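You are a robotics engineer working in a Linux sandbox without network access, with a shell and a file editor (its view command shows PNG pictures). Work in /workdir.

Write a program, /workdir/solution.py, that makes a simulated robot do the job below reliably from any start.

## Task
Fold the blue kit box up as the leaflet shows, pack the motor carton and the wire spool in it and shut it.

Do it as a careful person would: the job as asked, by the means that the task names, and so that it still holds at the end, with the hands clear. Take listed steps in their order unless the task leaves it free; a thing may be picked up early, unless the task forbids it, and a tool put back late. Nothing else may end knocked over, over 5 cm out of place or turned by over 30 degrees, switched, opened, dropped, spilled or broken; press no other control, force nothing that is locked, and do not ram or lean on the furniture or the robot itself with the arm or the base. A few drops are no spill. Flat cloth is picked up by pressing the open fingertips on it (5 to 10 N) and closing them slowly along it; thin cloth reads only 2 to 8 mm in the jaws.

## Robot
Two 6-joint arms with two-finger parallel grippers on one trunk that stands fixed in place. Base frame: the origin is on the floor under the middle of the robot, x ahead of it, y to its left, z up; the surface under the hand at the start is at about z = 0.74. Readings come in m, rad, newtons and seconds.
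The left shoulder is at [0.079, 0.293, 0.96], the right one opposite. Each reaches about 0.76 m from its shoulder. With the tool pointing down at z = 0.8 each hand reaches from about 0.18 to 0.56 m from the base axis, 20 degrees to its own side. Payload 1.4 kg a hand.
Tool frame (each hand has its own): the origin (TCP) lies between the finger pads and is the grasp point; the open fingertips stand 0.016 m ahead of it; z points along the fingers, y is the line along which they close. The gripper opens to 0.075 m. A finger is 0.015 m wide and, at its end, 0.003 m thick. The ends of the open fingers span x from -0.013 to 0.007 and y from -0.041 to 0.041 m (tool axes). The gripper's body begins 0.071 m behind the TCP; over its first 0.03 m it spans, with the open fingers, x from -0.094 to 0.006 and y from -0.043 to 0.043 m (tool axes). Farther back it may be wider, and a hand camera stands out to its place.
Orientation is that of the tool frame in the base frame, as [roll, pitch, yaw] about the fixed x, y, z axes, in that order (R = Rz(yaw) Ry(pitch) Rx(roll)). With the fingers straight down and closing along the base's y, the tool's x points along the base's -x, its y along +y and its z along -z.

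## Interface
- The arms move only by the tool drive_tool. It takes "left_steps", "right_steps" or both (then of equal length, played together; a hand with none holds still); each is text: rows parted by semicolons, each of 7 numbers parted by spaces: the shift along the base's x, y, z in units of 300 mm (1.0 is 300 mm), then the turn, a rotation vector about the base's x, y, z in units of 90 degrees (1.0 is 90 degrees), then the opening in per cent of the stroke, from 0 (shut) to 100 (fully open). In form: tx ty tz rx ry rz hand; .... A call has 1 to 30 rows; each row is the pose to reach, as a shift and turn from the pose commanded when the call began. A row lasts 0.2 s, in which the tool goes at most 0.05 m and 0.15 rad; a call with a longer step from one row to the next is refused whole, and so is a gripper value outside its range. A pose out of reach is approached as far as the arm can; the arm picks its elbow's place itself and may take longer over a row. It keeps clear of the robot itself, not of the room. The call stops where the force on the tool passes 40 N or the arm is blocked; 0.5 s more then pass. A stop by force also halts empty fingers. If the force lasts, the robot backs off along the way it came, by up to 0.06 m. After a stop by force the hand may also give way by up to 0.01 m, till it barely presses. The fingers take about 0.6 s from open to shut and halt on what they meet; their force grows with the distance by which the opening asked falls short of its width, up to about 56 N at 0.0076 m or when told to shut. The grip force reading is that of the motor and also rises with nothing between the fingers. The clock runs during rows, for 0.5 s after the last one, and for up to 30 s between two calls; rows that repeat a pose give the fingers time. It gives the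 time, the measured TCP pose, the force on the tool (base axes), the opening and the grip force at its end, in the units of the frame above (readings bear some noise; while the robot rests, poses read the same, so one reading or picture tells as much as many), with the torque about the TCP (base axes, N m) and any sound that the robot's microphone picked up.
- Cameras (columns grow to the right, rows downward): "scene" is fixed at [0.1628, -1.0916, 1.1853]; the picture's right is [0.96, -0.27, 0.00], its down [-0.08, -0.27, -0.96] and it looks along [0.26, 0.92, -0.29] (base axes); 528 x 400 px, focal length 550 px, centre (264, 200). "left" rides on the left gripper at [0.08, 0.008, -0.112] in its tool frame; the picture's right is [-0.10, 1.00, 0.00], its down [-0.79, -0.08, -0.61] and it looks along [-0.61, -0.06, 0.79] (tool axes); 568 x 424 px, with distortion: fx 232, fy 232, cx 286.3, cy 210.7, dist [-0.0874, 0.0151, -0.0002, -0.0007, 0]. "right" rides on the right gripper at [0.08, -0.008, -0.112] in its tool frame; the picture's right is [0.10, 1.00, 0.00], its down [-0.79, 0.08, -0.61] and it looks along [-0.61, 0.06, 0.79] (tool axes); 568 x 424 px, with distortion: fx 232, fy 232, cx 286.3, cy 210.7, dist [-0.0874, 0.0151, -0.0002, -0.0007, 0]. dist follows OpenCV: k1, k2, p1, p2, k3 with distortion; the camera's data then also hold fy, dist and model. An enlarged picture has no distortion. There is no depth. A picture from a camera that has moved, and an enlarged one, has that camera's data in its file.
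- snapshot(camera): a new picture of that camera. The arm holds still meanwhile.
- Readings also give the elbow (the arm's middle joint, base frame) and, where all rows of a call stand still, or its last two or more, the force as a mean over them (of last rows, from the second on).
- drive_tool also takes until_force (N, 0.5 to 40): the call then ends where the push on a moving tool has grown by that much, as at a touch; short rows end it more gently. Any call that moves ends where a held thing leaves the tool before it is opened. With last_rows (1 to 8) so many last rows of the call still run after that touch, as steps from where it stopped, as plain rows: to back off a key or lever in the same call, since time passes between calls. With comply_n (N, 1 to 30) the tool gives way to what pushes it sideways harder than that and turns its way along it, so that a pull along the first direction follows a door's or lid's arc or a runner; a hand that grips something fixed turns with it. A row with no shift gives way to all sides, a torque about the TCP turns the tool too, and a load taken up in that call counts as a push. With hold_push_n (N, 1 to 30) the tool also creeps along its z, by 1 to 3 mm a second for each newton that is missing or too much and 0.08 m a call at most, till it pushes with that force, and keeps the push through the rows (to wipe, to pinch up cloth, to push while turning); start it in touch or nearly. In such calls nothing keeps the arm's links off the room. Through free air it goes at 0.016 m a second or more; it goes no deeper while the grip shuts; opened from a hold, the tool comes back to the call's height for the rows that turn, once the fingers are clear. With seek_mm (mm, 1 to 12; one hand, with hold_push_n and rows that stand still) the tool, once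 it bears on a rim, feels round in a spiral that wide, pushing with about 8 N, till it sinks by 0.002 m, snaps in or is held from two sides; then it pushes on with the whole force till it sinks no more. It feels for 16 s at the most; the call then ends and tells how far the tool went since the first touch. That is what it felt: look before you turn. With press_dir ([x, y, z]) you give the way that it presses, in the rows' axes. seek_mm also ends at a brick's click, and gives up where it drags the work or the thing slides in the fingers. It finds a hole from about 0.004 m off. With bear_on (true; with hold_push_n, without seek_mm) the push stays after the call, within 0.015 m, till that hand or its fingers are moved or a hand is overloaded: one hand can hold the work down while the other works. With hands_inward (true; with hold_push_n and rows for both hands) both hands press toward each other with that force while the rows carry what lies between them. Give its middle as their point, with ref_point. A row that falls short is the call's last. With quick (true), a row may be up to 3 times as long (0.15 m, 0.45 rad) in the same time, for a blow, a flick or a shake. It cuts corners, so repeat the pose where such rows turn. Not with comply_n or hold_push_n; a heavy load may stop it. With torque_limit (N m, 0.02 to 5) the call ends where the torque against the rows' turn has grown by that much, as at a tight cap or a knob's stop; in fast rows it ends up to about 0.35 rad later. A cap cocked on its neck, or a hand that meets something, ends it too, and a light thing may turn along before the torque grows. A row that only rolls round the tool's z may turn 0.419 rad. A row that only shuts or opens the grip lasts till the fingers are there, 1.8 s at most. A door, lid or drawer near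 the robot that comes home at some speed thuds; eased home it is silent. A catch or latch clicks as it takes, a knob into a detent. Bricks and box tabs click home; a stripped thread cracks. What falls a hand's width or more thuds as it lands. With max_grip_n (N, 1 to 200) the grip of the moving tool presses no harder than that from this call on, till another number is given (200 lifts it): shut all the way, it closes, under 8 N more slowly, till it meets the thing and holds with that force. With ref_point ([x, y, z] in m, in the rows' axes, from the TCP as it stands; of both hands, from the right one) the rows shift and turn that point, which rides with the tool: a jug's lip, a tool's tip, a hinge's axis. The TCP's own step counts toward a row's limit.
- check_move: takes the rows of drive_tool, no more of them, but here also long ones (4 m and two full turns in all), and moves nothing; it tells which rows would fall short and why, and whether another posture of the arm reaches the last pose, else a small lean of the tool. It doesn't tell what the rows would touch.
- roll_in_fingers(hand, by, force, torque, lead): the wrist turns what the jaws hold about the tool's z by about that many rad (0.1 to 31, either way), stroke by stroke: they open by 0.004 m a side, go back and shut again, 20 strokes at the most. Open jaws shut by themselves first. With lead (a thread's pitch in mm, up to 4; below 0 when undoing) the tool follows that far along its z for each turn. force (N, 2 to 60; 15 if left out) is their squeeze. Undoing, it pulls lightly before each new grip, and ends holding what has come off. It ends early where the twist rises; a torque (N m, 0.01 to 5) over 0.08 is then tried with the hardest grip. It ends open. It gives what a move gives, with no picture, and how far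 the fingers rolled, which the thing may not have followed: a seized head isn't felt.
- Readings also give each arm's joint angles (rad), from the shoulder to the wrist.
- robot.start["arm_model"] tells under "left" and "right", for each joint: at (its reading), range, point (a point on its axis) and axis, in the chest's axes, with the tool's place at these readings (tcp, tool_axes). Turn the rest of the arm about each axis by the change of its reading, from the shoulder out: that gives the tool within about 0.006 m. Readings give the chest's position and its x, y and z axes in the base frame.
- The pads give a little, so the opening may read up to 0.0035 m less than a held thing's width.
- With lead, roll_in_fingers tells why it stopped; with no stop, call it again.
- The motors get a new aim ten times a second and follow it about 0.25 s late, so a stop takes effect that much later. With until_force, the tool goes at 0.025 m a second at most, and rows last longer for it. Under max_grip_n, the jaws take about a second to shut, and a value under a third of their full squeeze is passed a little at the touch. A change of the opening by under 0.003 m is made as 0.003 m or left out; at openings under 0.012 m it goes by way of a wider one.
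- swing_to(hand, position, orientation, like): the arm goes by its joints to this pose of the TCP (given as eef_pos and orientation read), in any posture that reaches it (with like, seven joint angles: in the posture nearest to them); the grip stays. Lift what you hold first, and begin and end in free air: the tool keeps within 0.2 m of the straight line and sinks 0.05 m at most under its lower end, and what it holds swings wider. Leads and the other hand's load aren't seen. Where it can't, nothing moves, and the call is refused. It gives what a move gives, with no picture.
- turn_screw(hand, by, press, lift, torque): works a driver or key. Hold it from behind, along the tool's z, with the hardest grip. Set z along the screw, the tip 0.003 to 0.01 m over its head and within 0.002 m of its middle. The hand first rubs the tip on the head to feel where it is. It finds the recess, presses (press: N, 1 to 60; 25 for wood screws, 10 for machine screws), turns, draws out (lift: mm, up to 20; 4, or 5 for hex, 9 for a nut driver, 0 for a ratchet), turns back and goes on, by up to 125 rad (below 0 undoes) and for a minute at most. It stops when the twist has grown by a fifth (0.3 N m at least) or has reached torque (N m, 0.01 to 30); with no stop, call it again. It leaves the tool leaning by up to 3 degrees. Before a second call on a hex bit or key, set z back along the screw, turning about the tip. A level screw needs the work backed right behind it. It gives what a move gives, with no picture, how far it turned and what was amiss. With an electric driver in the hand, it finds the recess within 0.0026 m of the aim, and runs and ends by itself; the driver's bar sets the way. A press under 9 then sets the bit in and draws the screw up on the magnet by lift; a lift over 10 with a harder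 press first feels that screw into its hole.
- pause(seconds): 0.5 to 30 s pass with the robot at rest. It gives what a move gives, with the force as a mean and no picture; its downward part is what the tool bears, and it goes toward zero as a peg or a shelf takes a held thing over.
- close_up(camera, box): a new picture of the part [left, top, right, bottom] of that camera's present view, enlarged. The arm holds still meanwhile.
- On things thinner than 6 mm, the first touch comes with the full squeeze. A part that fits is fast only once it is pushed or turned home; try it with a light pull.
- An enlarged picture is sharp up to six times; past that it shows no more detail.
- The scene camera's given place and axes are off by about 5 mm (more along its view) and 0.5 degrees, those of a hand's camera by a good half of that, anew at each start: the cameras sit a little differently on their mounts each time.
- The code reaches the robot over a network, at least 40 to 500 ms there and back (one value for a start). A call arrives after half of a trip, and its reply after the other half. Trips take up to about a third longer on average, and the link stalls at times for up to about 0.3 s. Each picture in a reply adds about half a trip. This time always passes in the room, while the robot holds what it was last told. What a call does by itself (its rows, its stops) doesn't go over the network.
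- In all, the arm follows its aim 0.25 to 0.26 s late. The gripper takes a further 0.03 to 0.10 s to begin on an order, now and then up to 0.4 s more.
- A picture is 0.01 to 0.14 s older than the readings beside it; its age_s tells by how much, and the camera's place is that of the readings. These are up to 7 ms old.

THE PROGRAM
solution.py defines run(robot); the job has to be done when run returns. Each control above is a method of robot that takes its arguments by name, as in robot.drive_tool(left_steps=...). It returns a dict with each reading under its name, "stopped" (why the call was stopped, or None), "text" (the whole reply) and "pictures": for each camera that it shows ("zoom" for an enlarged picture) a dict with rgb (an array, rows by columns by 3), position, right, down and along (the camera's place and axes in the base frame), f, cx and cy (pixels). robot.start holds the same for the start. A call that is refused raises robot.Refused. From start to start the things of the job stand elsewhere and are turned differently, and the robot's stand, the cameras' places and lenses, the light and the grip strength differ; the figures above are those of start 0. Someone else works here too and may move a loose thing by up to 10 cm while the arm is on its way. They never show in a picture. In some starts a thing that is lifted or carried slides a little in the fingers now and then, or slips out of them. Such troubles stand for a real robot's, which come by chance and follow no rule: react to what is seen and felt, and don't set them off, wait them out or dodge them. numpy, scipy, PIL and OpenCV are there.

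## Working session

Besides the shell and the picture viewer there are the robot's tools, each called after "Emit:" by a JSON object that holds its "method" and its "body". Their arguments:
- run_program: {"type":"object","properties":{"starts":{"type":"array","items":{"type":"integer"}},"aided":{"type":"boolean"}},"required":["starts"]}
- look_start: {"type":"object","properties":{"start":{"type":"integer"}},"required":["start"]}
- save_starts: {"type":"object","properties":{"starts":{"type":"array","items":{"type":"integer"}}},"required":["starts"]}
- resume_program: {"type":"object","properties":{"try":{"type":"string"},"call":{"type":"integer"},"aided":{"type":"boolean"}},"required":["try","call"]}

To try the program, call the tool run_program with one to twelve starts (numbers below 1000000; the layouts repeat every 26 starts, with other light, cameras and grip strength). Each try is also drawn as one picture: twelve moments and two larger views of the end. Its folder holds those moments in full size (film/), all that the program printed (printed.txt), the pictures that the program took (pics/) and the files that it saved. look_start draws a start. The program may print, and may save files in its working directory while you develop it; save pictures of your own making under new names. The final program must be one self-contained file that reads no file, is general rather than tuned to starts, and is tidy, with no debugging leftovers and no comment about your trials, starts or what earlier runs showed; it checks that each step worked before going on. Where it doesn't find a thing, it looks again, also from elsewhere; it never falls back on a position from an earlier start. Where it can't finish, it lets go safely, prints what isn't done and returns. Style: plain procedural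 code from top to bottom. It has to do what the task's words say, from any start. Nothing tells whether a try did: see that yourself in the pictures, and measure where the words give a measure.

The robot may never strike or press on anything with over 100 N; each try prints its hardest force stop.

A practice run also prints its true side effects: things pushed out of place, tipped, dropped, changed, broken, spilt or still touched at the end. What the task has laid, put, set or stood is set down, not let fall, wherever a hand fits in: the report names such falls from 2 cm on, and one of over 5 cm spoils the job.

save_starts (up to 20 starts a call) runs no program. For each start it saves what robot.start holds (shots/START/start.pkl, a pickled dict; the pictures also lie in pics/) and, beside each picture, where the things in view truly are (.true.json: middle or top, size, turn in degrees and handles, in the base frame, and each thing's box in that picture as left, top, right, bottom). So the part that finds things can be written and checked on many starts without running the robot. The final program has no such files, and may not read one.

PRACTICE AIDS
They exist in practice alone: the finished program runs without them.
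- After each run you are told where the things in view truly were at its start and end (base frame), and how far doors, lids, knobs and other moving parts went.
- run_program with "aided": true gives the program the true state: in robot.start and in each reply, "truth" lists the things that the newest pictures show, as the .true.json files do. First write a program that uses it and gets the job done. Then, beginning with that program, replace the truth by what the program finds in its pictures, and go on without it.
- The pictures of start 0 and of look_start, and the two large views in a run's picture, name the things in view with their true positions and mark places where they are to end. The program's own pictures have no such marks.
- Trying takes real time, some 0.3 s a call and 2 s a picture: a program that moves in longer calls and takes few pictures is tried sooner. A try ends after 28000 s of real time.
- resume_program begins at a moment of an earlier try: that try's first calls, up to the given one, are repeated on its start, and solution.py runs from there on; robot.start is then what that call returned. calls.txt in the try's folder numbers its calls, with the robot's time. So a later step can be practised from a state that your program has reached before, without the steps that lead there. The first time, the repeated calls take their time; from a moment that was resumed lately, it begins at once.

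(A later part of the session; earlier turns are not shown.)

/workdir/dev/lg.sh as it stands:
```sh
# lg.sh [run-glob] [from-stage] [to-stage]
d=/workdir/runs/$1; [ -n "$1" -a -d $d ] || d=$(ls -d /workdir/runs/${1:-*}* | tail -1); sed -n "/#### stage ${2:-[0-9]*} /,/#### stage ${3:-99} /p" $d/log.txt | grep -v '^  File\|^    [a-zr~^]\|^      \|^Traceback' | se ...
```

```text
truly, parts that move: blue kit box right side turns from 90 (shut) to 0 (open) degrees: 0 at the start, -0.1 to 142.1 on the way, 89.6 at the end; blue kit box inner wall turns from 90 (shut) to 0 (open) degrees: 0 at the start, 0 to 126.4 on the way, 94.1 at the end; blue kit box right front ear turns from 90 (shut) to 0 (open) degrees: -0 at the start, -16.6 to 157.3 on the way, 89.5 at the end; blue kit box wall top turns from 90 (shut) to 0 (open) degrees: -0 at the start, -0 to 93.8 on the way, 84.9 at the end; blue kit box left front ear turns from 90 (shut) to 0 (open) degrees: -0 at the start, -26.9 to 156.7 on the way, 89.6 at the end; blue kit box front wall turns from 90 (shut) to 0 (open) degrees: -0 at the start, -0 to 91.1 on the way, 89.3 at the end; blue kit box right back ear turns from 90 (shut) to 0 (open) degrees: 0 at the start, -16.6 to 150.8 on the way, 89.4 at the end; blue kit box back wall turns from 90 (shut) to 0 (open) degrees: -0 at the start, -1.5 to 90.7 on the way, 87.6 at the end
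end 24 calls 580 retries []

start 1028: the program ran to its end; ended at 1199 s after 564 calls; force stops 0; side effects: none; picture: runs/097_start1028/film.png
truly, at the start (base frame, m): blue kit box middle [0.386, -0.01, 0.741], turned -99.0 degrees; motor carton middle [0.458, 0.267, 0.754], turned 42.0 degrees; blue kit box inside top [0.388, -0.01, 0.743], turned -99.0 degrees; wire spool middle [0.478, -0.206, 0.753], turned -111.0 degrees; blue kit box left front ear middle [0.304, 0.112, 0.741], turned to -0.0 degrees (shut 90.0, open 0.0); blue kit box left side middle [0.403, 0.097, 0.741], turned to 0.0 degrees (shut 90.0, open 0.0); blue kit box left back ear middle [0.499, 0.081, 0.741], turned to 0.0 degrees (shut 90.0, open 0.0); blue kit box front wall middle [0.289, 0.005, 0.741], turned to -0.0 degrees (shut 90.0, open 0.0); blue kit box wall top middle [0.264, 0.009, 0.741], turned to -0.0 degrees (shut 90.0, open 0.0); blue kit box inner wall middle [0.24, 0.013, 0.741], turned to -0.0 degrees (shut 90.0, open 0.0); blue kit box back wall middle [0.483, -0.026, 0.741], turned to -0.0 degrees (shut 90.0, open 0.0); blue kit box left lid wing middle [0.593, 0.056, 0.741], turned to 0.0 degrees (shut 90.0, open 0.0); blue kit box right front ear middle [0.27, -0.101, 0.741], turned to -0.0 degrees (shut 90.0, open 0.0); blue kit box right side middle [0.369, -0.117, 0.741], turned to 0.0 degrees (shut 90.0, open 0.0); blue kit box lid middle [0.575, -0.04, 0.741], turned to 0.0 degrees (shut 90.0, open 0.0); blue kit box right back ear middle [0.465, -0.132, 0.741], turned to 0.0 degrees (shut 90.0, open 0.0)
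truly, at the end (base frame, m): blue kit box middle [0.429, -0.067, 0.741], turned 12.0 degrees; motor carton middle [0.399, -0.065, 0.757], turned 13.0 degrees; blue kit box inside top [0.429, -0.066, 0.743], turned 12.0 degrees; wire spool middle [0.464, -0.061, 0.756], turned -124.0 degrees; blue kit box wall top middle [0.445, -0.139, 0.785], turned to 86.3 degrees (shut 90.0, open 0.0); blue kit box front wall middle [0.445, -0.142, 0.763], turned to 89.3 degrees (shut 90.0, open 0.0); blue kit box inner wall middle [0.444, -0.135, 0.764], turned to 92.7 degrees (shut 90.0, open 0.0); blue kit box lid flap middle [0.443, -0.131, 0.761], turned to 84.1 degrees (shut 90.0, open 0.0); blue kit box left side middle [0.345, -0.086, 0.763], turned to 91.4 degrees (shut 90.0, open 0.0); blue kit box left lid wing middle [0.348, -0.08, 0.765], turned to 88.8 degrees (shut 90.0, open 0.0); blue kit box lid middle [0.428, -0.06, 0.781], turned to 95.4 degrees (shut 90.0, open 0.0); blue kit box left back ear middle [0.353, -0.009, 0.762], turned to 89.4 degrees (shut 90.0, open 0.0); blue kit box back wall middle [0.413, 0.009, 0.763], turned to 87.2 degrees (shut 90.0, open 0.0); blue kit box right lid wing middle [0.509, -0.045, 0.765], turned to 88.5 degrees (shut 90.0, open 0.0); blue kit box right side middle [0.514, -0.049, 0.763], turned to 89.7 degrees (shut 90.0, open 0.0); blue kit box right back ear middle [0.474, 0.018, 0.763], turned to 89.3 degrees (shut 90.0, open 0.0)
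truly, parts that move: blue kit box left front ear turns from 90 (shut) to 0 (open) degrees: -0 at the start, -25.3 to 156.3 on the way, 89.6 at the end; blue kit box left side turns from 90 (shut) to 0 (open) degrees: 0 at the start, -0.1 to 145.3 on the way, 91.4 at the end; blue kit box left back ear turns from 90 (shut) to 0 (open) degrees: 0 at the start, -25.3 to 164.2 on the way, 89.4 at the end; blue kit box front wall turns from 90 (shut) to 0 (open) degrees: -0 at the start, -0 to 91.4 on the way, 89.3 at the end; blue kit box wall top turns from 90 (shut) to 0 (open) degrees: -0 at the start, -0 to 93.9 on the way, 86.3 at the end; blue kit box inner wall turns from 90 (shut) to 0 (open) degrees: -0 at the start, -0 to 126.5 on the way, 92.7 at the end; blue kit box back wall turns from 90 (shut) to 0 (open) degrees: -0 at the start, -1.6 to 90.7 on the way, 87.2 at the end; blue kit box left lid wing turns from 90 (shut) to 0 (open) degrees: 0 at the start, 0 to 152.4 on the way, 88.8 at the end
end 24 calls 564 retries []

start 1029: the program ran to its end; ended at 1086 s after 611 calls; force stops 0; side effects: none; picture: runs/097_start1029/film.png
truly, at the start (base frame, m): blue kit box middle [0.453, 0.04, 0.741], turned -35.0 degrees; motor carton middle [0.408, 0.286, 0.754], turned 135.0 degrees; blue kit box inside top [0.454, 0.042, 0.743], turned -35.0 degrees; wire spool middle [0.408, -0.208, 0.753], turned -125.0 degrees; blue kit box left back ear middle [0.421, 0.183, 0.741], turned to 0.0 degrees (shut 90.0, open 0.0); blue kit box left side middle [0.365, 0.103, 0.741], turned to 0.0 degrees (shut 90.0, open 0.0); blue kit box left lid wing middle [0.485, 0.256, 0.741], turned to 0.0 degrees (shut 90.0, open 0.0); blue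 kit box left front ear middle [0.307, 0.021, 0.741], turned to -0.0 degrees (shut 90.0, open 0.0); blue kit box back wall middle [0.51, 0.121, 0.741], turned to -0.0 degrees (shut 90.0, open 0.0); blue kit box lid middle [0.564, 0.196, 0.741], turned to 0.0 degrees (shut 90.0, open 0.0); blue kit box front wall middle [0.396, -0.04, 0.741], turned to -0.0 degrees (shut 90.0, open 0.0); blue kit box wall top middle [0.382, -0.06, 0.741], turned to -0.0 degrees (shut 90.0, open 0.0); blue kit box inner wall middle [0.367, -0.08, 0.741], turned to 0.0 degrees (shut 90.0, open 0.0); blue kit box lid flap middle [0.615, 0.269, 0.741], turned to 0.0 degrees (shut 90.0, open 0.0); blue kit box right back ear middle [0.597, 0.058, 0.741], turned to 0.0 degrees (shut 90.0, open 0.0); blue kit box right side middle [0.541, -0.022, 0.741], turned to 0.0 degrees (shut 90.0, open 0.0)
truly, at the end (base frame, m): blue kit box middle [0.441, -0.06, 0.741], turned 14.0 degrees; motor carton middle [0.407, -0.061, 0.757], turned -166.0 degrees; blue kit box inside top [0.44, -0.059, 0.743], turned 14.0 degrees; wire spool middle [0.476, -0.055, 0.756], turned -125.0 degrees; blue kit box wall top middle [0.458, -0.132, 0.785], turned to 87.2 degrees (shut 90.0, open 0.0); blue kit box front wall middle [0.459, -0.135, 0.763], turned to 89.3 degrees (shut 90.0, open 0.0); blue kit box inner wall middle [0.457, -0.128, 0.764], turned to 91.9 degrees (shut 90.0, open 0.0); blue kit box lid flap middle [0.456, -0.124, 0.761], turned to 84.1 degrees (shut 90.0, open 0.0); blue kit box left side middle [0.357, -0.081, 0.763], turned to 90.2 degrees (shut 90.0, open 0.0); blue kit box left lid wing middle [0.359, -0.075, 0.765], turned to 88.1 degrees (shut 90.0, open 0.0); blue kit box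 lid middle [0.439, -0.054, 0.781], turned to 95.4 degrees (shut 90.0, open 0.0); blue kit box left back ear middle [0.363, -0.004, 0.763], turned to 89.4 degrees (shut 90.0, open 0.0); blue kit box back wall middle [0.422, 0.015, 0.763], turned to 87.2 degrees (shut 90.0, open 0.0); blue kit box right back ear middle [0.484, 0.026, 0.763], turned to 89.3 degrees (shut 90.0, open 0.0); blue kit box right lid wing middle [0.52, -0.036, 0.765], turned to 87.6 degrees (shut 90.0, open 0.0); blue kit box right side middle [0.525, -0.04, 0.763], turned to 89.7 degrees (shut 90.0, open 0.0)
truly, parts that move: blue kit box left back ear turns from 90 (shut) to 0 (open) degrees: 0 at the start, -15.3 to 163.2 on the way, 89.4 at the end; blue kit box left side turns from 90 (shut) to 0 (open) degrees: 0 at the start, -0.2 to 141.7 on the way, 90.2 at the end; blue kit box left lid wing turns from 90 (shut) to 0 (open) degrees: 0 at the start, 0 to 152.2 on the way, 88.1 at the end; blue kit box left front ear turns from 90 (shut) to 0 (open) degrees: -0 at the start, -15.3 to 156.6 on the way, 89.5 at the end; blue kit box back wall turns from 90 (shut) to 0 (open) degrees: -0 at the start, -1.2 to 90.7 on the way, 87.2 at the end; blue kit box lid turns from 90 (shut) to 0 (open) degrees: 0 at the start, -2.8 to 95.4 on the way, 95.4 at the end; blue kit box front wall turns from 90 (shut) to 0 (open) degrees: -0 at the start, -0 to 92.1 on the way, 89.3 at the end; blue kit box wall top turns from 90 (shut) to 0 (open) degrees: -0 at the start, -0 to 94.9 on the way, 87.2 at the end
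end 24 calls 611 retries []

start 1030: the program ran to its end; ended at 1031 s after 570 calls; force stops 0; side effects: none; picture: runs/097_start1030/film.png
truly, at the start (base frame, m): blue kit box middle [0.391, 0.067, 0.741], turned -112.0 degrees; motor carton middle [0.379, 0.323, 0.754], turned 22.0 degrees; blue kit box inside top [0.392, 0.067, 0.743], turned -112.0 degrees; wire spool middle [0.367, -0.215, 0.753], turned -88.0 degrees; blue kit box right side middle [0.351, -0.033, 0.741], turned to 0.0 degrees (shut 90.0, open 0.0); blue kit box right front ear middle [0.257, 0.004, 0.741], turned to -0.0 degrees (shut 90.0, open 0.0); blue kit box right back ear middle [0.441, -0.069, 0.741], turned to 0.0 degrees (shut 90.0, open 0.0); blue kit box front wall middle [0.299, 0.104, 0.741], turned to -0.0 degrees (shut 90.0, open 0.0); blue kit box back wall middle [0.482, 0.031, 0.741], turned to -0.0 degrees (shut 90.0, open 0.0); blue kit box wall top middle [0.276, 0.113, 0.741], turned to -0.0 degrees (shut 90.0, open 0.0); blue kit box right lid wing middle [0.535, -0.096, 0.741], turned to 0.0 degrees (shut 90.0, open 0.0); blue kit box inner wall middle [0.253, 0.122, 0.741], turned to 0.0 degrees (shut 90.0, open 0.0); blue kit box lid middle [0.568, -0.004, 0.741], turned to 0.0 degrees (shut 90.0, open 0.0); blue kit box left side middle [0.431, 0.168, 0.741], turned to 0.0 degrees (shut 90.0, open 0.0); blue kit box left front ear middle [0.337, 0.205, 0.741], turned to -0.0 degrees (shut 90.0, open 0.0); blue kit box left back ear middle [0.521, 0.131, 0.741], turned to 0.0 degrees (shut 90.0, open 0.0)
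truly, at the end (base frame, m): blue kit box middle [0.439, -0.073, 0.741], turned 13.0 degrees; motor carton middle [0.406, -0.07, 0.757], turned 12.0 degrees; blue kit box inside top [0.438, -0.072, 0.743], turned 13.0 degrees; wire spool middle [0.477, -0.069, 0.756], turned -90.0 degrees; blue kit box wall top middle [0.455, -0.145, 0.785], turned to 85.6 degrees (shut 90.0, open 0.0); blue kit box front wall middle [0.456, -0.148, 0.763], turned to 89.3 degrees (shut 90.0, open 0.0); blue kit box inner wall middle [0.454, -0.141, 0.764], turned to 93.5 degrees (shut 90.0, open 0.0); blue kit box lid flap middle [0.453, -0.137, 0.761], turned to 84.1 degrees (shut 90.0, open 0.0); blue kit box left side middle [0.355, -0.093, 0.763], turned to 90.1 degrees (shut 90.0, open 0.0); blue kit box left lid wing middle [0.357, -0.087, 0.765], turned to 87.6 degrees (shut 90.0, open 0.0); blue kit box lid middle [0.437, -0.066, 0.781], turned to 95.4 degrees (shut 90.0, open 0.0); blue kit box left back ear middle [0.362, -0.016, 0.763], turned to 89.4 degrees (shut 90.0, open 0.0); blue kit box back wall middle [0.421, 0.002, 0.763], turned to 87.2 degrees (shut 90.0, open 0.0); blue kit box right lid wing middle [0.518, -0.05, 0.765], turned to 87.5 degrees (shut 90.0, open 0.0); blue kit box right side middle [0.523, -0.054, 0.763], turned to 89.7 degrees (shut 90.0, open 0.0); blue kit box right back ear middle [0.483, 0.012, 0.763], turned to 89.4 degrees (shut 90.0, open 0.0)
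truly, parts that move: blue kit box right side turns from 90 (shut) to 0 (open) degrees: 0 at the start, -0.1 to 143.7 on the way, 89.7 at the end; blue kit box right front ear turns from 90 (shut) to 0 (open) degrees: -0 at the start, -21 to 157.9 on the way, 89.5 at the end; blue kit box right back ear turns from 90 (shut) to 0 (open) degrees: 0 at the start, -21 to 153.4 on the way, 89.4 at the end; blue kit box front wall turns from 90 (shut) to 0 (open) degrees: -0 at the start, -0 to 91.7 on the way, 89.3 at the end; blue kit box back wall turns from 90 (shut) to 0 (open) degrees: -0 at the start, -1.3 to 90.7 on the way, 87.2 at the end; blue kit box wall top turns from 90 (shut) to 0 (open) degrees: -0 at the start, -0 to 94.1 on the way, 85.6 at the end; blue kit box right lid wing turns from 90 (shut) to 0 (open) degrees: 0 at the start, 0 to 151.2 on the way, 87.5 at the end; blue kit box inner wall turns from 90 (shut) to 0 (open) degrees: 0 at the start, 0 to 124.4 on the way, 93.5 at the end
end 24 calls 570 retries []

start 1031: the program ran to its end; ended at 1159 s after 607 calls; force stops 0; side effects: none; picture: runs/097_start1031/film.png
truly, at the start (base frame, m): blue kit box middle [0.487, 0.084, 0.741], turned -56.0 degrees; motor carton middle [0.502, 0.322, 0.754], turned 161.0 degrees; blue kit box inside top [0.489, 0.085, 0.743], turned -56.0 degrees; wire spool middle [0.477, -0.214, 0.753], turned -116.0 degrees; blue kit box inner wall middle [0.365, 0.002, 0.741], turned to 0.0 degrees (shut 90.0, open 0.0); blue kit box wall top middle [0.385, 0.015, 0.741], turned to -0.0 degrees (shut 90.0, open 0.0); blue kit box front wall middle [0.406, 0.029, 0.741], turned to -0.0 degrees (shut 90.0, open 0.0); blue kit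 box right front ear middle [0.464, -0.061, 0.741], turned to -0.0 degrees (shut 90.0, open 0.0); blue kit box left front ear middle [0.344, 0.118, 0.741], turned to -0.0 degrees (shut 90.0, open 0.0); blue kit box right side middle [0.547, -0.006, 0.741], turned to 0.0 degrees (shut 90.0, open 0.0); blue kit box left side middle [0.427, 0.174, 0.741], turned to 0.0 degrees (shut 90.0, open 0.0); blue kit box back wall middle [0.569, 0.139, 0.741], turned to -0.0 degrees (shut 90.0, open 0.0); blue kit box right back ear middle [0.628, 0.049, 0.741], turned to 0.0 degrees (shut 90.0, open 0.0); blue kit box left back ear middle [0.508, 0.228, 0.741], turned to 0.0 degrees (shut 90.0, open 0.0)
truly, at the end (base frame, m): blue kit box middle [0.432, -0.056, 0.741], turned 14.0 degrees; motor carton middle [0.399, -0.055, 0.757], turned -165.0 degrees; blue kit box inside top [0.432, -0.054, 0.743], turned 14.0 degrees; wire spool middle [0.471, -0.052, 0.756], turned -102.0 degrees; blue kit box wall top middle [0.45, -0.127, 0.785], turned to 86.0 degrees (shut 90.0, open 0.0); blue kit box front wall middle [0.451, -0.13, 0.763], turned to 89.3 degrees (shut 90.0, open 0.0); blue kit box inner wall middle [0.449, -0.124, 0.764], turned to 93.0 degrees (shut 90.0, open 0.0); blue kit box lid flap middle [0.448, -0.119, 0.761], turned to 84.1 degrees (shut 90.0, open 0.0); blue kit box left side middle [0.349, -0.077, 0.763], turned to 90.7 degrees (shut 90.0, open 0.0); blue kit box left lid wing middle [0.351, -0.071, 0.765], turned to 88.3 degrees (shut 90.0, open 0.0); blue kit box lid middle [0.431, -0.049, 0.781], turned to 95.4 degrees (shut 90.0, open 0.0); blue kit box left back ear middle [0.354, 0.0, 0.763], turned to 89.4 degrees (shut 90.0, open 0.0);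 blue kit box back wall middle [0.413, 0.019, 0.763], turned to 87.2 degrees (shut 90.0, open 0.0); blue kit box right lid wing middle [0.511, -0.031, 0.765], turned to 87.8 degrees (shut 90.0, open 0.0); blue kit box right side middle [0.516, -0.035, 0.763], turned to 89.7 degrees (shut 90.0, open 0.0); blue kit box right back ear middle [0.475, 0.03, 0.763], turned to 89.3 degrees (shut 90.0, open 0.0)
truly, parts that move: blue kit box inner wall turns from 90 (shut) to 0 (open) degrees: 0 at the start, 0 to 126.4 on the way, 93 at the end; blue kit box wall top turns from 90 (shut) to 0 (open) degrees: -0 at the start, -0 to 94.5 on the way, 86 at the end; blue kit box front wall turns from 90 (shut) to 0 (open) degrees: -0 at the start, -0 to 91.2 on the way, 89.3 at the end; blue kit box right front ear turns from 90 (shut) to 0 (open) degrees: -0 at the start, -20.7 to 156.7 on the way, 89.5 at the end; blue kit box left front ear turns from 90 (shut) to 0 (open) degrees: -0 at the start, -24.7 to 157.2 on the way, 89.6 at the end; blue kit box right side turns from 90 (shut) to 0 (open) degrees: 0 at the start, -0.1 to 143.6 on the way, 89.7 at the end; blue kit box left side turns from 90 (shut) to 0 (open) degrees: 0 at the start, -0.1 to 145.1 on the way, 90.7 at the end; blue kit box back wall turns from 90 (shut) to 0 (open) degrees: -0 at the start, -1.6 to 90.6 on the way, 87.2 at the end
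end 24 calls 607 retries []

start 1032: the program ran to its end; ended at 1081 s after 613 calls; force stops 0; side effects: none; picture: runs/097_start1032/film.png
truly, at the start (base frame, m): blue kit box middle [0.424, -0.037, 0.741], turned -91.0 degrees; motor carton middle [0.402, 0.312, 0.754], turned -134.0 degrees; blue kit box inside top [0.426, -0.037, 0.743], turned -91.0 degrees; wire spool middle [0.358, -0.221, 0.753], turned -91.0 degrees; blue kit box right front ear middle [0.321, -0.142, 0.741], turned to -0.0 degrees (shut 90.0, open 0.0); blue kit box left front ear middle [0.326, 0.074, 0.741], turned to -0.0 degrees (shut 90.0, open 0.0); blue kit box wall top middle [0.301, -0.034, 0.741], turned to -0.0 degrees (shut 90.0, open 0.0); blue kit box inner wall middle [0.276, -0.033, 0.741], turned to 0.0 degrees (shut 90.0, open 0.0); blue kit box front wall middle [0.326, -0.034, 0.741], turned to -0.0 degrees (shut 90.0, open 0.0); blue kit box right side middle [0.421, -0.145, 0.741], turned to 0.0 degrees (shut 90.0, open 0.0); blue kit box left side middle [0.427, 0.072, 0.741], turned to 0.0 degrees (shut 90.0, open 0.0); blue kit box right back ear middle [0.519, -0.147, 0.741], turned to 0.0 degrees (shut 90.0, open 0.0); blue kit box back wall middle [0.522, -0.039, 0.741], turned to -0.0 degrees (shut 90.0, open 0.0); blue kit box left back ear middle [0.524, 0.069, 0.741], turned to 0.0 degrees (shut 90.0, open 0.0); blue kit box right lid wing middle [0.616, -0.14, 0.741], turned to 0.0 degrees (shut 90.0, open 0.0); blue kit box lid middle [0.615, -0.041, 0.741], turned to 0.0 degrees (shut 90.0, open 0.0)
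truly, at the end (base frame, m): blue kit box middle [0.434, -0.067, 0.741], turned 12.0 degrees; motor carton middle [0.399, -0.066, 0.757], turned -167.0 degrees; blue kit box inside top [0.433, -0.066, 0.743], turned 12.0 degrees; wire spool middle [0.471, -0.067, 0.756], turned -93.0 degrees; blue kit box wall top middle [0.449, -0.139, 0.785], turned to 85.6 degrees (shut 90.0, open 0.0); blue kit box front wall middle [0.45, -0.142, 0.763], turned to 89.3 degrees (shut 90.0, open 0.0); blue kit box inner wall middle [0.449, -0.135, 0.764], turned to 93.4 degrees (shut 90.0, open 0.0); blue kit box lid flap middle [0.448, -0.131, 0.761], turned to 84.1 degrees (shut 90.0, open 0.0); blue kit box left side middle [0.349, -0.086, 0.763], turned to 90.2 degrees (shut 90.0, open 0.0); blue kit box left lid wing middle [0.352, -0.08, 0.765], turned to 87.6 degrees (shut 90.0, open 0.0); blue kit box lid middle [0.432, -0.06, 0.781], turned to 95.4 degrees (shut 90.0, open 0.0); blue kit box left back ear middle [0.357, -0.009, 0.763], turned to 89.4 degrees (shut 90.0, open 0.0); blue kit box back wall middle [0.417, 0.008, 0.763], turned to 87.2 degrees (shut 90.0, open 0.0); blue kit box right back ear middle [0.479, 0.018, 0.763], turned to 89.3 degrees (shut 90.0, open 0.0); blue kit box right lid wing middle [0.513, -0.045, 0.765], turned to 87.6 degrees (shut 90.0, open 0.0); blue kit box right side middle [0.518, -0.049, 0.763], turned to 89.8 degrees (shut 90.0, open 0.0)
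truly, parts that move: blue kit box right front ear turns from 90 (shut) to 0 (open) degrees: -0 at the start, -18.7 to 156.8 on the way, 89.5 at the end; blue kit box left front ear turns from 90 (shut) to 0 (open) degrees: -0 at the start, -14.5 to 157 on the way, 89.5 at the end; blue kit box wall top turns from 90 (shut) to 0 (open) degrees: -0 at the start, -0 to 94 on the way, 85.6 at the end; blue kit box inner wall turns from 90 (shut) to 0 (open) degrees: 0 at the start, 0 to 126.1 on the way, 93.4 at the end; blue kit box front wall turns from 90 (shut) to 0 (open) degrees: -0 at the start, -0 to 91.6 on the way, 89.3 at the end; blue kit box right side turns from 90 (shut) to 0 (open) degrees: 0 at the start, -0.1 to 142.8 on the way, 89.8 at the end; blue kit box left side turns from 90 (shut) to 0 (open) degrees: 0 at the start, -0.1 to 141.3 on the way, 90.2 at the end; blue kit box right back ear turns from 90 (shut) to 0 (open) degrees: 0 at the start, -18.7 to 155.7 on the way, 89.3 at the end
end 24 calls 613 retries []

start 1033: the program ran to its end; ended at 1016 s after 623 calls; force stops 0; side effects: none; picture: runs/097_start1033/film.png
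truly, at the start (base frame, m): blue kit box middle [0.454, -0.094, 0.741], turned -104.0 degrees; motor carton middle [0.405, 0.159, 0.754], turned -85.0 degrees; blue kit box inside top [0.455, -0.094, 0.743], turned -104.0 degrees; wire spool middle [0.427, -0.369, 0.753], turned -79.0 degrees; blue kit box right front ear middle [0.33, -0.174, 0.741], turned to -0.0 degrees (shut 90.0, open 0.0); blue kit box right side middle [0.427, -0.198, 0.741], turned to 0.0 degrees (shut 90.0, open 0.0); blue kit box right back ear middle [0.522, -0.222, 0.741], turned to 0.0 degrees (shut 90.0, open 0.0); blue kit box front wall middle [0.358, -0.069, 0.741], turned to -0.0 degrees (shut 90.0, open 0.0); blue kit box wall top middle [0.334, -0.063, 0.741], turned to -0.0 degrees (shut 90.0, open 0.0); blue kit box inner wall middle [0.311, -0.057, 0.741], turned to 0.0 degrees (shut 90.0, open 0.0); blue kit box back wall middle [0.549, -0.118, 0.741], turned to -0.0 degrees (shut 90.0, open 0.0); blue kit box right lid wing middle [0.618, -0.236, 0.741], turned to 0.0 degrees (shut 90.0, open 0.0); blue kit box left front ear middle [0.383, 0.036, 0.741], turned to -0.0 degrees (shut 90.0, open 0.0); blue kit box left side middle [0.48, 0.011, 0.741], turned to 0.0 degrees (shut 90.0, open 0.0); blue kit box lid middle [0.639, -0.141, 0.741], turned to 0.0 degrees (shut 90.0, open 0.0); blue kit box left back ear middle [0.575, -0.013, 0.741], turned to 0.0 degrees (shut 90.0, open 0.0)
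truly, at the end (base frame, m): blue kit box middle [0.425, -0.064, 0.741], turned 14.0 degrees; motor carton middle [0.39, -0.061, 0.757], turned 14.0 degrees; blue kit box inside top [0.424, -0.062, 0.743], turned 14.0 degrees; wire spool middle [0.461, -0.058, 0.756], turned -55.0 degrees; blue kit box wall top middle [0.442, -0.135, 0.785], turned to 86.9 degrees (shut 90.0, open 0.0); blue kit box front wall middle [0.443, -0.139, 0.763], turned to 89.3 degrees (shut 90.0, open 0.0); blue kit box inner wall middle [0.441, -0.132, 0.764], turned to 92.2 degrees (shut 90.0, open 0.0); blue kit box lid flap middle [0.44, -0.127, 0.761], turned to 84.1 degrees (shut 90.0, open 0.0); blue kit box left side middle [0.341, -0.084, 0.763], turned to 90.3 degrees (shut 90.0, open 0.0); blue kit box left lid wing middle [0.343, -0.078, 0.765], turned to 87.9 degrees (shut 90.0, open 0.0); blue kit box lid middle [0.423, -0.057, 0.781], turned to 95.4 degrees (shut 90.0, open 0.0); blue kit box left back ear middle [0.347, -0.007, 0.763], turned to 89.4 degrees (shut 90.0, open 0.0); blue kit box back wall middle [0.406, 0.012, 0.763], turned to 87.2 degrees (shut 90.0, open 0.0); blue kit box right lid wing middle [0.504, -0.04, 0.765], turned to 88.4 degrees (shut 90.0, open 0.0); blue kit box right side middle [0.509, -0.044, 0.763], turned to 89.9 degrees (shut 90.0, open 0.0); blue kit box right back ear middle [0.468, 0.022, 0.763], turned to 89.3 degrees (shut 90.0, open 0.0)
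truly, parts that move: blue kit box right front ear turns from 90 (shut) to 0 (open) degrees: -0 at the start, -18.6 to 157.2 on the way, 89.5 at the end; blue kit box right side turns from 90 (shut) to 0 (open) degrees: 0 at the start, -0.1 to 142.8 on the way, 89.9 at the end; blue kit box right back ear turns from 90 (shut) to 0 (open) degrees: 0 at the start, -18.6 to 154.8 on the way, 89.3 at the end; blue kit box front wall turns from 90 (shut) to 0 (open) degrees: -0 at the start, -0 to 92 on the way, 89.3 at the end; blue kit box wall top turns from 90 (shut) to 0 (open) degrees: -0 at the start, -0 to 94 on the way, 86.9 at the end; blue kit box inner wall turns from 90 (shut) to 0 (open) degrees: 0 at the start, 0 to 124.2 on the way, 92.2 at the end; blue kit box back wall turns from 90 (shut) to 0 (open) degrees: -0 at the start, -2.1 to 90.7 on the way, 87.2 at the end; blue kit box right lid wing turns from 90 (shut) to 0 (open) degrees: 0 at the start, 0 to 153.3 on the way, 88.4 at the end
end 24 calls 623 retries ['5 x2']

start 1034: the program ran to its end; ended at 939 s after 585 calls; force stops 0; side effects: none; picture: runs/097_start1034/film.png
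truly, at the start (base frame, m): blue kit box middle [0.454, -0.061, 0.741], turned -107.0 degrees; motor carton middle [0.532, 0.224, 0.754], turned 119.0 degrees; blue kit box inside top [0.456, -0.061, 0.743], turned -107.0 degrees; wire spool middle [0.53, -0.323, 0.753], turned -78.0 degrees; blue kit box left front ear middle [0.389, 0.071, 0.741], turned to -0.0 degrees (shut 90.0, open 0.0); blue kit box inner wall middle [0.313, -0.018, 0.741], turned to -0.0 degrees (shut 90.0, open 0.0); blue kit box wall top middle [0.336, -0.025, 0.741], turned to -0.0 degrees (shut 90.0, open 0.0); blue kit box front wall middle [0.36, -0.033, 0.741], turned to -0.0 degrees (shut 90.0, open 0.0); blue kit box left side middle [0.485, 0.043, 0.741], turned to 0.0 degrees (shut 90.0, open 0.0); blue kit box right front ear middle [0.327, -0.135, 0.741], turned to -0.0 degrees (shut 90.0, open 0.0); blue kit box left back ear middle [0.579, 0.015, 0.741], turned to 0.0 degrees (shut 90.0, open 0.0); blue kit box right side middle [0.423, -0.164, 0.741], turned to 0.0 degrees (shut 90.0, open 0.0); blue kit box back wall middle [0.548, -0.089, 0.741], turned to -0.0 degrees (shut 90.0, open 0.0); blue kit box right back ear middle [0.517, -0.192, 0.741], turned to 0.0 degrees (shut 90.0, open 0.0); blue kit box left lid wing middle [0.668, -0.022, 0.741], turned to 0.0 degrees (shut 90.0, open 0.0); blue kit box lid middle [0.637, -0.115, 0.741], turned to 0.0 degrees (shut 90.0, open 0.0)
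truly, at the end (base frame, m): blue kit box middle [0.427, -0.065, 0.741], turned 13.0 degrees; motor carton middle [0.39, -0.062, 0.757], turned -166.0 degrees; blue kit box inside top [0.427, -0.063, 0.743], turned 13.0 degrees; wire spool middle [0.458, -0.06, 0.756], turned -91.0 degrees; blue kit box wall top middle [0.443, -0.136, 0.785], turned to 86.4 degrees (shut 90.0, open 0.0); blue kit box front wall middle [0.444, -0.14, 0.763], turned to 89.3 degrees (shut 90.0, open 0.0); blue kit box inner wall middle [0.442, -0.133, 0.764], turned to 92.6 degrees (shut 90.0, open 0.0); blue kit box lid flap middle [0.441, -0.128, 0.761], turned to 84.1 degrees (shut 90.0, open 0.0); blue kit box left side middle [0.343, -0.083, 0.763], turned to 90.2 degrees (shut 90.0, open 0.0); blue kit box left lid wing middle [0.345, -0.078, 0.765], turned to 88.5 degrees (shut 90.0, open 0.0); blue kit box lid middle [0.425, -0.058, 0.781], turned to 95.4 degrees (shut 90.0, open 0.0); blue kit box left back ear middle [0.35, -0.006, 0.763], turned to 89.4 degrees (shut 90.0, open 0.0); blue kit box back wall middle [0.41, 0.011, 0.763], turned to 87.2 degrees (shut 90.0, open 0.0); blue kit box right lid wing middle [0.506, -0.042, 0.765], turned to 88.6 degrees (shut 90.0, open 0.0); blue kit box right side middle [0.512, -0.046, 0.763], turned to 89.6 degrees (shut 90.0, open 0.0); blue kit box right back ear middle [0.472, 0.021, 0.763], turned to 89.3 degrees (shut 90.0, open 0.0)
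truly, parts that move: blue kit box left front ear turns from 90 (shut) to 0 (open) degrees: -0 at the start, -18.5 to 157.7 on the way, 89.5 at the end; blue kit box inner wall turns from 90 (shut) to 0 (open) degrees: -0 at the start, -0 to 126.9 on the way, 92.6 at the end; blue kit box wall top turns from 90 (shut) to 0 (open) degrees: -0 at the start, -0 to 94.6 on the way, 86.4 at the end; blue kit box front wall turns from 90 (shut) to 0 (open) degrees: -0 at the start, -0 to 91.8 on the way, 89.3 at the end; blue kit box left side turns from 90 (shut) to 0 (open) degrees: 0 at the start, -0.1 to 142.8 on the way, 90.2 at the end; blue kit box right front ear turns from 90 (shut) to 0 (open) degrees: -0 at the start, -18.6 to 157.8 on the way, 89.5 at the end; blue kit box left back ear turns from 90 (shut) to 0 (open) degrees: 0 at the start, -18.5 to 163.8 on the way, 89.4 at the end; blue kit box right side turns from 90 (shut) to 0 (open) degrees: 0 at the start, -0.1 to 142.8 on the way, 89.6 at the end
end 24 calls 585 retries []

start 1035: the program ran to its end; ended at 1030 s after 574 calls; force stops 1, the hardest at 40 N; side effects: none; picture: runs/097_start1035/film.png
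truly, at the start (base frame, m): blue kit box middle [0.465, -0.103, 0.741], turned -118.0 degrees; motor carton middle [0.473, 0.103, 0.754], turned 7.0 degrees; blue kit box inside top [0.466, -0.104, 0.743], turned -118.0 degrees; wire spool middle [0.431, -0.372, 0.753], turned -107.0 degrees; blue kit box left front ear middle [0.426, 0.039, 0.741], turned to -0.0 degrees (shut 90.0, open 0.0); duster middle [0.692, 0.35, 0.76], its own corners [[0.741, 0.378, 0.746], [0.785, 0.305, 0.741], [0.693, 0.376, 0.78], [0.64, 0.427, 0.741]], 20% lying open
truly, at the end (base frame, m): blue kit box middle [0.435, -0.068, 0.741], turned 13.0 degrees; motor carton middle [0.403, -0.068, 0.757], turned 12.0 degrees; blue kit box inside top [0.435, -0.066, 0.743], turned 13.0 degrees; wire spool middle [0.471, -0.065, 0.756], turned -83.0 degrees; blue kit box wall top middle [0.451, -0.139, 0.785], turned to 86.6 degrees (shut 90.0, open 0.0); blue kit box front wall middle [0.452, -0.143, 0.763], turned to 89.3 degrees (shut 90.0, open 0.0); blue kit box inner wall middle [0.45, -0.136, 0.764], turned to 92.4 degrees (shut 90.0, open 0.0); blue kit box lid flap middle [0.449, -0.131, 0.761], turned to 84.1 degrees (shut 90.0, open 0.0); blue kit box left side middle [0.351, -0.087, 0.763], turned to 90.3 degrees (shut 90.0, open 0.0); blue kit box left lid wing middle [0.353, -0.081, 0.765], turned to 87.9 degrees (shut 90.0, open 0.0); blue kit box lid middle [0.434, -0.061, 0.781], turned to 95.4 degrees (shut 90.0, open 0.0); blue kit box left back ear middle [0.359, -0.009, 0.763], turned to 89.4 degrees (shut 90.0, open 0.0); blue kit box back wall middle [0.418, 0.008, 0.763], turned to 87.2 degrees (shut 90.0, open 0.0); blue kit box right lid wing middle [0.515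, -0.045, 0.765], turned to 88.0 degrees (shut 90.0, open 0.0); blue kit box right side middle [0.52, -0.049, 0.763], turned to 89.7 degrees (shut 90.0, open 0.0); blue kit box right back ear middle [0.48, 0.018, 0.763], turned to 89.3 degrees (shut 90.0, open 0.0)
truly, parts that move: blue kit box left front ear turns from 90 (shut) to 0 (open) degrees: -0 at the start, -17.1 to 157 on the way, 89.6 at the end; blue kit box inner wall turns from 90 (shut) to 0 (open) degrees: 0 at the start, 0 to 125.1 on the way, 92.4 at the end; blue kit box wall top turns from 90 (shut) to 0 (open) degrees: -0 at the start, -0 to 94.1 on the way, 86.6 at the end; blue kit box left side turns from 90 (shut) to 0 (open) degrees: 0 at the start, -0.1 to 142.2 on the way, 90.3 at the end; blue kit box front wall turns from 90 (shut) to 0 (open) degrees: -0 at the start, -0 to 92.1 on the way, 89.3 at the end; blue kit box right side turns from 90 (shut) to 0 (open) degrees: 0 at the start, -0.1 to 141.9 on the way, 89.7 at the end; blue kit box right front ear turns from 90 (shut) to 0 (open) degrees: -0 at the start, -16.2 to 157.1 on the way, 89.5 at the end; blue kit box right back ear turns from 90 (shut) to 0 (open) degrees: 0 at the start, -16.1 to 149.3 on the way, 89.3 at the end
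end 24 calls 574 retries []

start 1036: the program ran to its end; ended at 1010 s after 571 calls; force stops 0; side effects: none; picture: runs/097_start1036/film.png
truly, at the start (base frame, m): blue kit box middle [0.479, -0.098, 0.741], turned -125.0 degrees; motor carton middle [0.417, 0.126, 0.754], turned -40.0 degrees; blue kit box inside top [0.481, -0.099, 0.743], turned -125.0 degrees; wire spool middle [0.412, -0.374, 0.753], turned -84.0 degrees; duster middle [0.692, 0.35, 0.76], its own corners [[0.741, 0.378, 0.746], [0.785, 0.305, 0.741], [0.693, 0.376, 0.78], [0.64, 0.427, 0.741]], 20% lying open
truly, at the end (base frame, m): blue kit box middle [0.427, -0.064, 0.741], turned 13.0 degrees; motor carton middle [0.39, -0.064, 0.757], turned 13.0 degrees; blue kit box inside top [0.427, -0.062, 0.743], turned 13.0 degrees; wire spool middle [0.462, -0.058, 0.756], turned -60.0 degrees; blue kit box wall top middle [0.443, -0.136, 0.785], turned to 86.5 degrees (shut 90.0, open 0.0); blue kit box front wall middle [0.444, -0.139, 0.763], turned to 89.3 degrees (shut 90.0, open 0.0); blue kit box inner wall middle [0.442, -0.132, 0.764], turned to 92.6 degrees (shut 90.0, open 0.0); blue kit box lid flap middle [0.441, -0.128, 0.762], turned to 84.5 degrees (shut 90.0, open 0.0); blue kit box left side middle [0.343, -0.083, 0.763], turned to 90.6 degrees (shut 90.0, open 0.0); blue kit box left lid wing middle [0.345, -0.077, 0.765], turned to 88.4 degrees (shut 90.0, open 0.0); blue kit box lid middle [0.425, -0.057, 0.782], turned to 95.1 degrees (shut 90.0, open 0.0); blue kit box left back ear middle [0.351, -0.006, 0.763], turned to 89.4 degrees (shut 90.0, open 0.0); blue kit box back wall middle [0.41, 0.012, 0.763], turned to 87.2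 degrees (shut 90.0, open 0.0); blue kit box right back ear middle [0.472, 0.021, 0.763], turned to 89.3 degrees (shut 90.0, open 0.0); blue kit box right lid wing middle [0.506, -0.041, 0.765], turned to 88.0 degrees (shut 90.0, open 0.0); blue kit box right side middle [0.512, -0.045, 0.763], turned to 89.6 degrees (shut 90.0, open 0.0)
truly, parts that move: blue kit box left front ear turns from 90 (shut) to 0 (open) degrees: -0 at the start, -24.6 to 156.5 on the way, 89.6 at the end; blue kit box inner wall turns from 90 (shut) to 0 (open) degrees: 0 at the start, 0 to 126.1 on the way, 92.6 at the end; blue kit box wall top turns from 90 (shut) to 0 (open) degrees: -0 at the start, -0 to 94.2 on the way, 86.5 at the end; blue kit box front wall turns from 90 (shut) to 0 (open) degrees: -0 at the start, -0 to 91.4 on the way, 89.3 at the end; blue kit box left side turns from 90 (shut) to 0 (open) degrees: 0 at the start, -0.1 to 145 on the way, 90.6 at the end; blue kit box right side turns from 90 (shut) to 0 (open) degrees: 0 at the start, -0.1 to 143.6 on the way, 89.6 at the end; blue kit box right front ear turns from 90 (shut) to 0 (open) degrees: -0 at the start, -20.7 to 156.7 on the way, 89.5 at the end; blue kit box right back ear turns from 90 (shut) to 0 (open) degrees: 0 at the start, -20.7 to 149.4 on the way, 89.3 at the end
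end 24 calls 571 retries []
```

```bash
cd /workdir; grep -h "ITEM" runs/097_start1022/log.txt | tail -2; for s in 1022 1035; do grep -n -B3 -A3 "   !.*force" runs/097_start$s/log.txt | cut -c1-190; done; sh dev/lg.sh 097_start1020 23 99 | head -60
```

```text
ITEM 552 spool [ 484. -370.    0.] 0.91 c0.17 true [ 472.7 -371.1  -85.6] z753 t0
ITEM 572 spool [451.4 -81.7   0. ] 0.90 c0.20 true [ 446.7  -83.1 -111.6] z756 t0
279-LOOK 247 r 173/0.89 ok [399.6   0.6  -3. ] err [-1.1  0.7  0.6]  cpu0.1
280-  248 r travel -98 -111 93 > -97 -111 92 box(1,-1,-1,t0)    
281-  249 r -108 -94 20 > -106 -93 21  F-0,-1,1 g58 box(1,-1,-1,t0)    
282:   ! 250 stopped in row 1 (left hand): the force on the tool passed its limit at 40 N (the readings are from after the stop); the commanded pose is now the measured one
283-  251 r jaws 0 > 1.9 box(5,-1,-1,t1) feR=34 sR=77
284-  253 r -41 -77 22 > -43 -76 23  F1,2,1 g2 box(3,-1,-2,t0) feR=158 sR=80   
285-  254 r -72 -54 25 > -70 -56 27  F-2,-0,3 g2 box(3,-1,-2,t0) feR=93   
186-  159 l 5 91 25 > 7 98 24  F0,3,-1 g45 box(0,-0,0,t0) sL=20   
187-  160 l 5 91 25 > 8 95 24 b-2,-7,0 F1,6,1 g45 box(0,-0,0,t0) sL=21   
188-  161 l 5 91 25 > 8 94 23 b-4,-10,0 F0,7,2 g45 box(0,-0,0,t0)    
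189:   ! 162 stopped in row 1 (left hand): the force on the tool passed its limit at 40 N (the readings are from after the stop); the commanded pose is now the measured one
190-  163 l 5 91 25 > 9 94 23 b-7,-13,0 F0,1,1 g45 box(0,-2,0,t0)  CUT  
191-  164 l 5 98 9 > 8 100 13  F-1,2,2 g2 box(0,-2,0,t0) sL=32   
192-  165 l 5 82 13 > 11 79 22  F-0,1,3 g2 box(1,-2,-1,t0) sL=104   
#### stage 23 shut the lid call 547 top 88.3 time 922.8 real 665
 548 r travel -107 5 106 > -109 1 107 box(-3,1,1,t0) 
LOOK 549 r 168/0.59 83/0.40? ok [422.9 -60.2 54.7] err [ 2.6 2.2 -1. ] beR 96/88 top 84/88 bk 14/13 in 95/91 flap 59/69 cpu2.0
 550 r travel -249 -63 150 > -247 -59 148 box(-3,1,1,t0) 
 551 r travel -73 10 100 > -77 8 100 box(-3,1,1,t0) 
 552 r -73 10 15 > -73 8 19 F-2,1,3 g40 box(-3,1,1,t0) 
 553 r -73 10 15 > -73 10 15 b-0,2,-3 F-0,-0,1 g40 box(-3,1,1,t0) 
 554 r jaws 0 > 8.9 box(-2,1,1,t0) in=92
 555 r -73 10 17 > -75 12 14 F-3,2,-0 g9 box(-2,1,1,t0) 
 556 r -48 -51 17 > -50 -51 16 F-4,4,-1 g9 box(7,-3,49,t1) 
 557 r -73 10 1 > -75 10 13 F-2,1,6 g9  
 558 r -75 10 13 > -75 10 14 F1,-0,-1 g9  
 559 r jaws 40 > 39.8  top=86
 560 r -74 10 98 > -74 12 94 F-1,3,-2 g40  
 561 r travel -68 83 106 > -66 84 104  
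LOOK 562 r 296/0.83 ok [432.4 -54.8 103.4] err [ 3.1 1.6 -0.4] bk 14/13 flap 66/69 cpu1.0
 563 r travel -100 10 86 > -101 12 89 box(-1,3,0,t0) 
 564 r -93 10 14 > -96 9 16 F-1,0,2 g0 box(-1,3,0,t0) 
 565 r -85 10 6 > -87 9 8 F0,0,1 g0 box(-1,3,0,t0) 
 566 r -85 10 6 > -86 10 7 b2,1,-2 F0,0,1 g0 box(-1,3,0,t0) 
 567 l travel 342 10 151 > 341 11 152 box(-1,3,0,t0) 
 568 l 247 10 21 > 249 11 20 F1,-1,1 g0 box(-1,3,0,t0) 
 569 l 79 10 132 > 83 12 133 F0,-1,1 g0 box(-5,2,0,t0) bk=79 lid=11 
 570 l 41 10 58 > 51 12 58 F3,2,1 g74 box(-6,3,0,t0) beR=92 bk=91 lid=61 
 571 l 48 10 52 > 47 11 52 F-0,-2,1 g74 box(-1,3,0,t0) lid=64 
 572 r -120 10 115 > -118 9 115 F-2,-4,-1 g0 box(-1,3,0,t0) 
 573 r -51 10 115 > -53 10 112 F0,1,-0 g42 box(-1,3,0,t0) 
 574 r -51 10 115 > -50 9 119 b2,-0,3 F0,3,-0 g42 box(-1,3,0,t0) 
 575 r -51 10 115 > -50 10 116 b1,1,-1 F0,0,-0 g42 box(-1,3,0,t0) 
 576 r -46 10 88 > -49 10 90 b1,1,-1 F-1,1,1 g36 box(1,3,0,t0) beR=90 lid=69 flap=81 
 577 r -43 10 83 > -50 10 86 b1,1,-1 F-1,-0,2 g29 box(1,3,0,t0) bk=88 lid=71 flap=92 
 578 r -43 10 83 > -49 9 83 b7,1,-4 F-2,-3,1 g29 box(1,3,0,t0) bk=86 lid=74 flap=94 
 579 r -43 10 83 > -43 10 80 b12,2,-4 F-3,-2,1 g29 box(1,3,0,t0) beL=90 flap=108 
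 580 r -43 10 83 > -43 10 80 b12,2,-1 F-3,-1,2 g29 box(1,3,0,t0) 
 581 r -45 10 74 > -43 10 77 b12,2,1 F-3,-1,2 g29 box(1,3,0,t0) lid=77 
 582 r -45 10 74 > -44 10 74 b9,2,-2 F-1,2,2 g29 box(1,3,0,t0) 
 583 r -47 10 65 > -46 10 66 b9,2,-2 F-2,3,2 g29 box(1,3,0,t0) lid=81 
 584 r -48 10 57 > -47 10 57 b9,2,-2 F-3,-1,1 g29 box(1,3,0,t0) lid=84 
 585 l 45 10 39 > 49 8 41 F-2,-3,-1 g74 box(3,4,0,t0) flap=105 
 586 l 45 10 39 > 48 9 41 b-3,-0,-2 F3,3,1 g74 box(3,4,0,t0) 
 587 l 45 10 39 > 48 10 40 b-5,0,-3 F4,1,3 g74 box(3,4,0,t0) 
 588 l 45 10 39 > 47 10 40 b-8,0,-4 F5,1,3 g74 box(1,3,0,t0) 
 589 r -103 11 113 > -101 13 109 F1,2,-0 g29 box(-2,4,0,t0) flap=90 
 590 l 45 10 31 > 35 9 26 b-9,0,-5 F2,1,3 g74 box(-10,3,0,t0) bk=88 lid=95 flap=85 
 591 l 45 10 27 > 37 8 25 F-1,-0,6 g75 box(-10,3,0,t0) 
 592 l 213 10 223 > 213 10 220 F1,1,-1 g0 box(-8,3,-1,t0) 
 593 l travel 374 18 150 > 373 17 151 box(-8,3,-1,t0) 
 594 r travel -37 -1 151 > -39 -2 149 box(-8,3,-1,t0) 
LOOK 595 r 97/0.45? 104/0.64 ok [431.7 -69.6 102.6] err [-0.6 -1.2 -0.1] bk 83/87 lid 91/95 flap 85/84 cpu1.8
 596 r travel -68 83 106 > -67 83 105  
LOOK 597 r 183/0.86 ok [436.1 -68.8 102.4] err [ 3.8 -0.4 -0.3] bk 82/87 lid 99/95 beL 96/89 flap 68/84 cpu1.7
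 598 r travel -203 153 150 > -201 154 148 box(1,4,0,t0) 
 599 l 382 24 161 > 382 25 158 F-1,1,-1 g0 box(1,4,0,t0) 
 600 r -201 153 158 > -201 154 156 F0,1,-2 g0 box(1,4,0,t0) 
#### again 23 call 600
 601 r travel -68 83 106 > -72 82 109 box(1,4,0,t0) 
LOOK 602 r 182/0.81 ok [435.1 -68.6 102.3] err [ 2.7 -0.2 -0.4] bk 81/87 lid 101/95 beL 96/89 flap 68/84 cpu1.0
 603 r travel -100 10 86 > -99 10 91 box(1,3,0,t0) 
 604 r -93 10 14 > -98 9 16 F0,-0,1 g0 box(1,3,0,t0) 
 605 r -85 10 6 > -88 9 9 F-1,1,1 g0 box(1,3,0,t0) 
```

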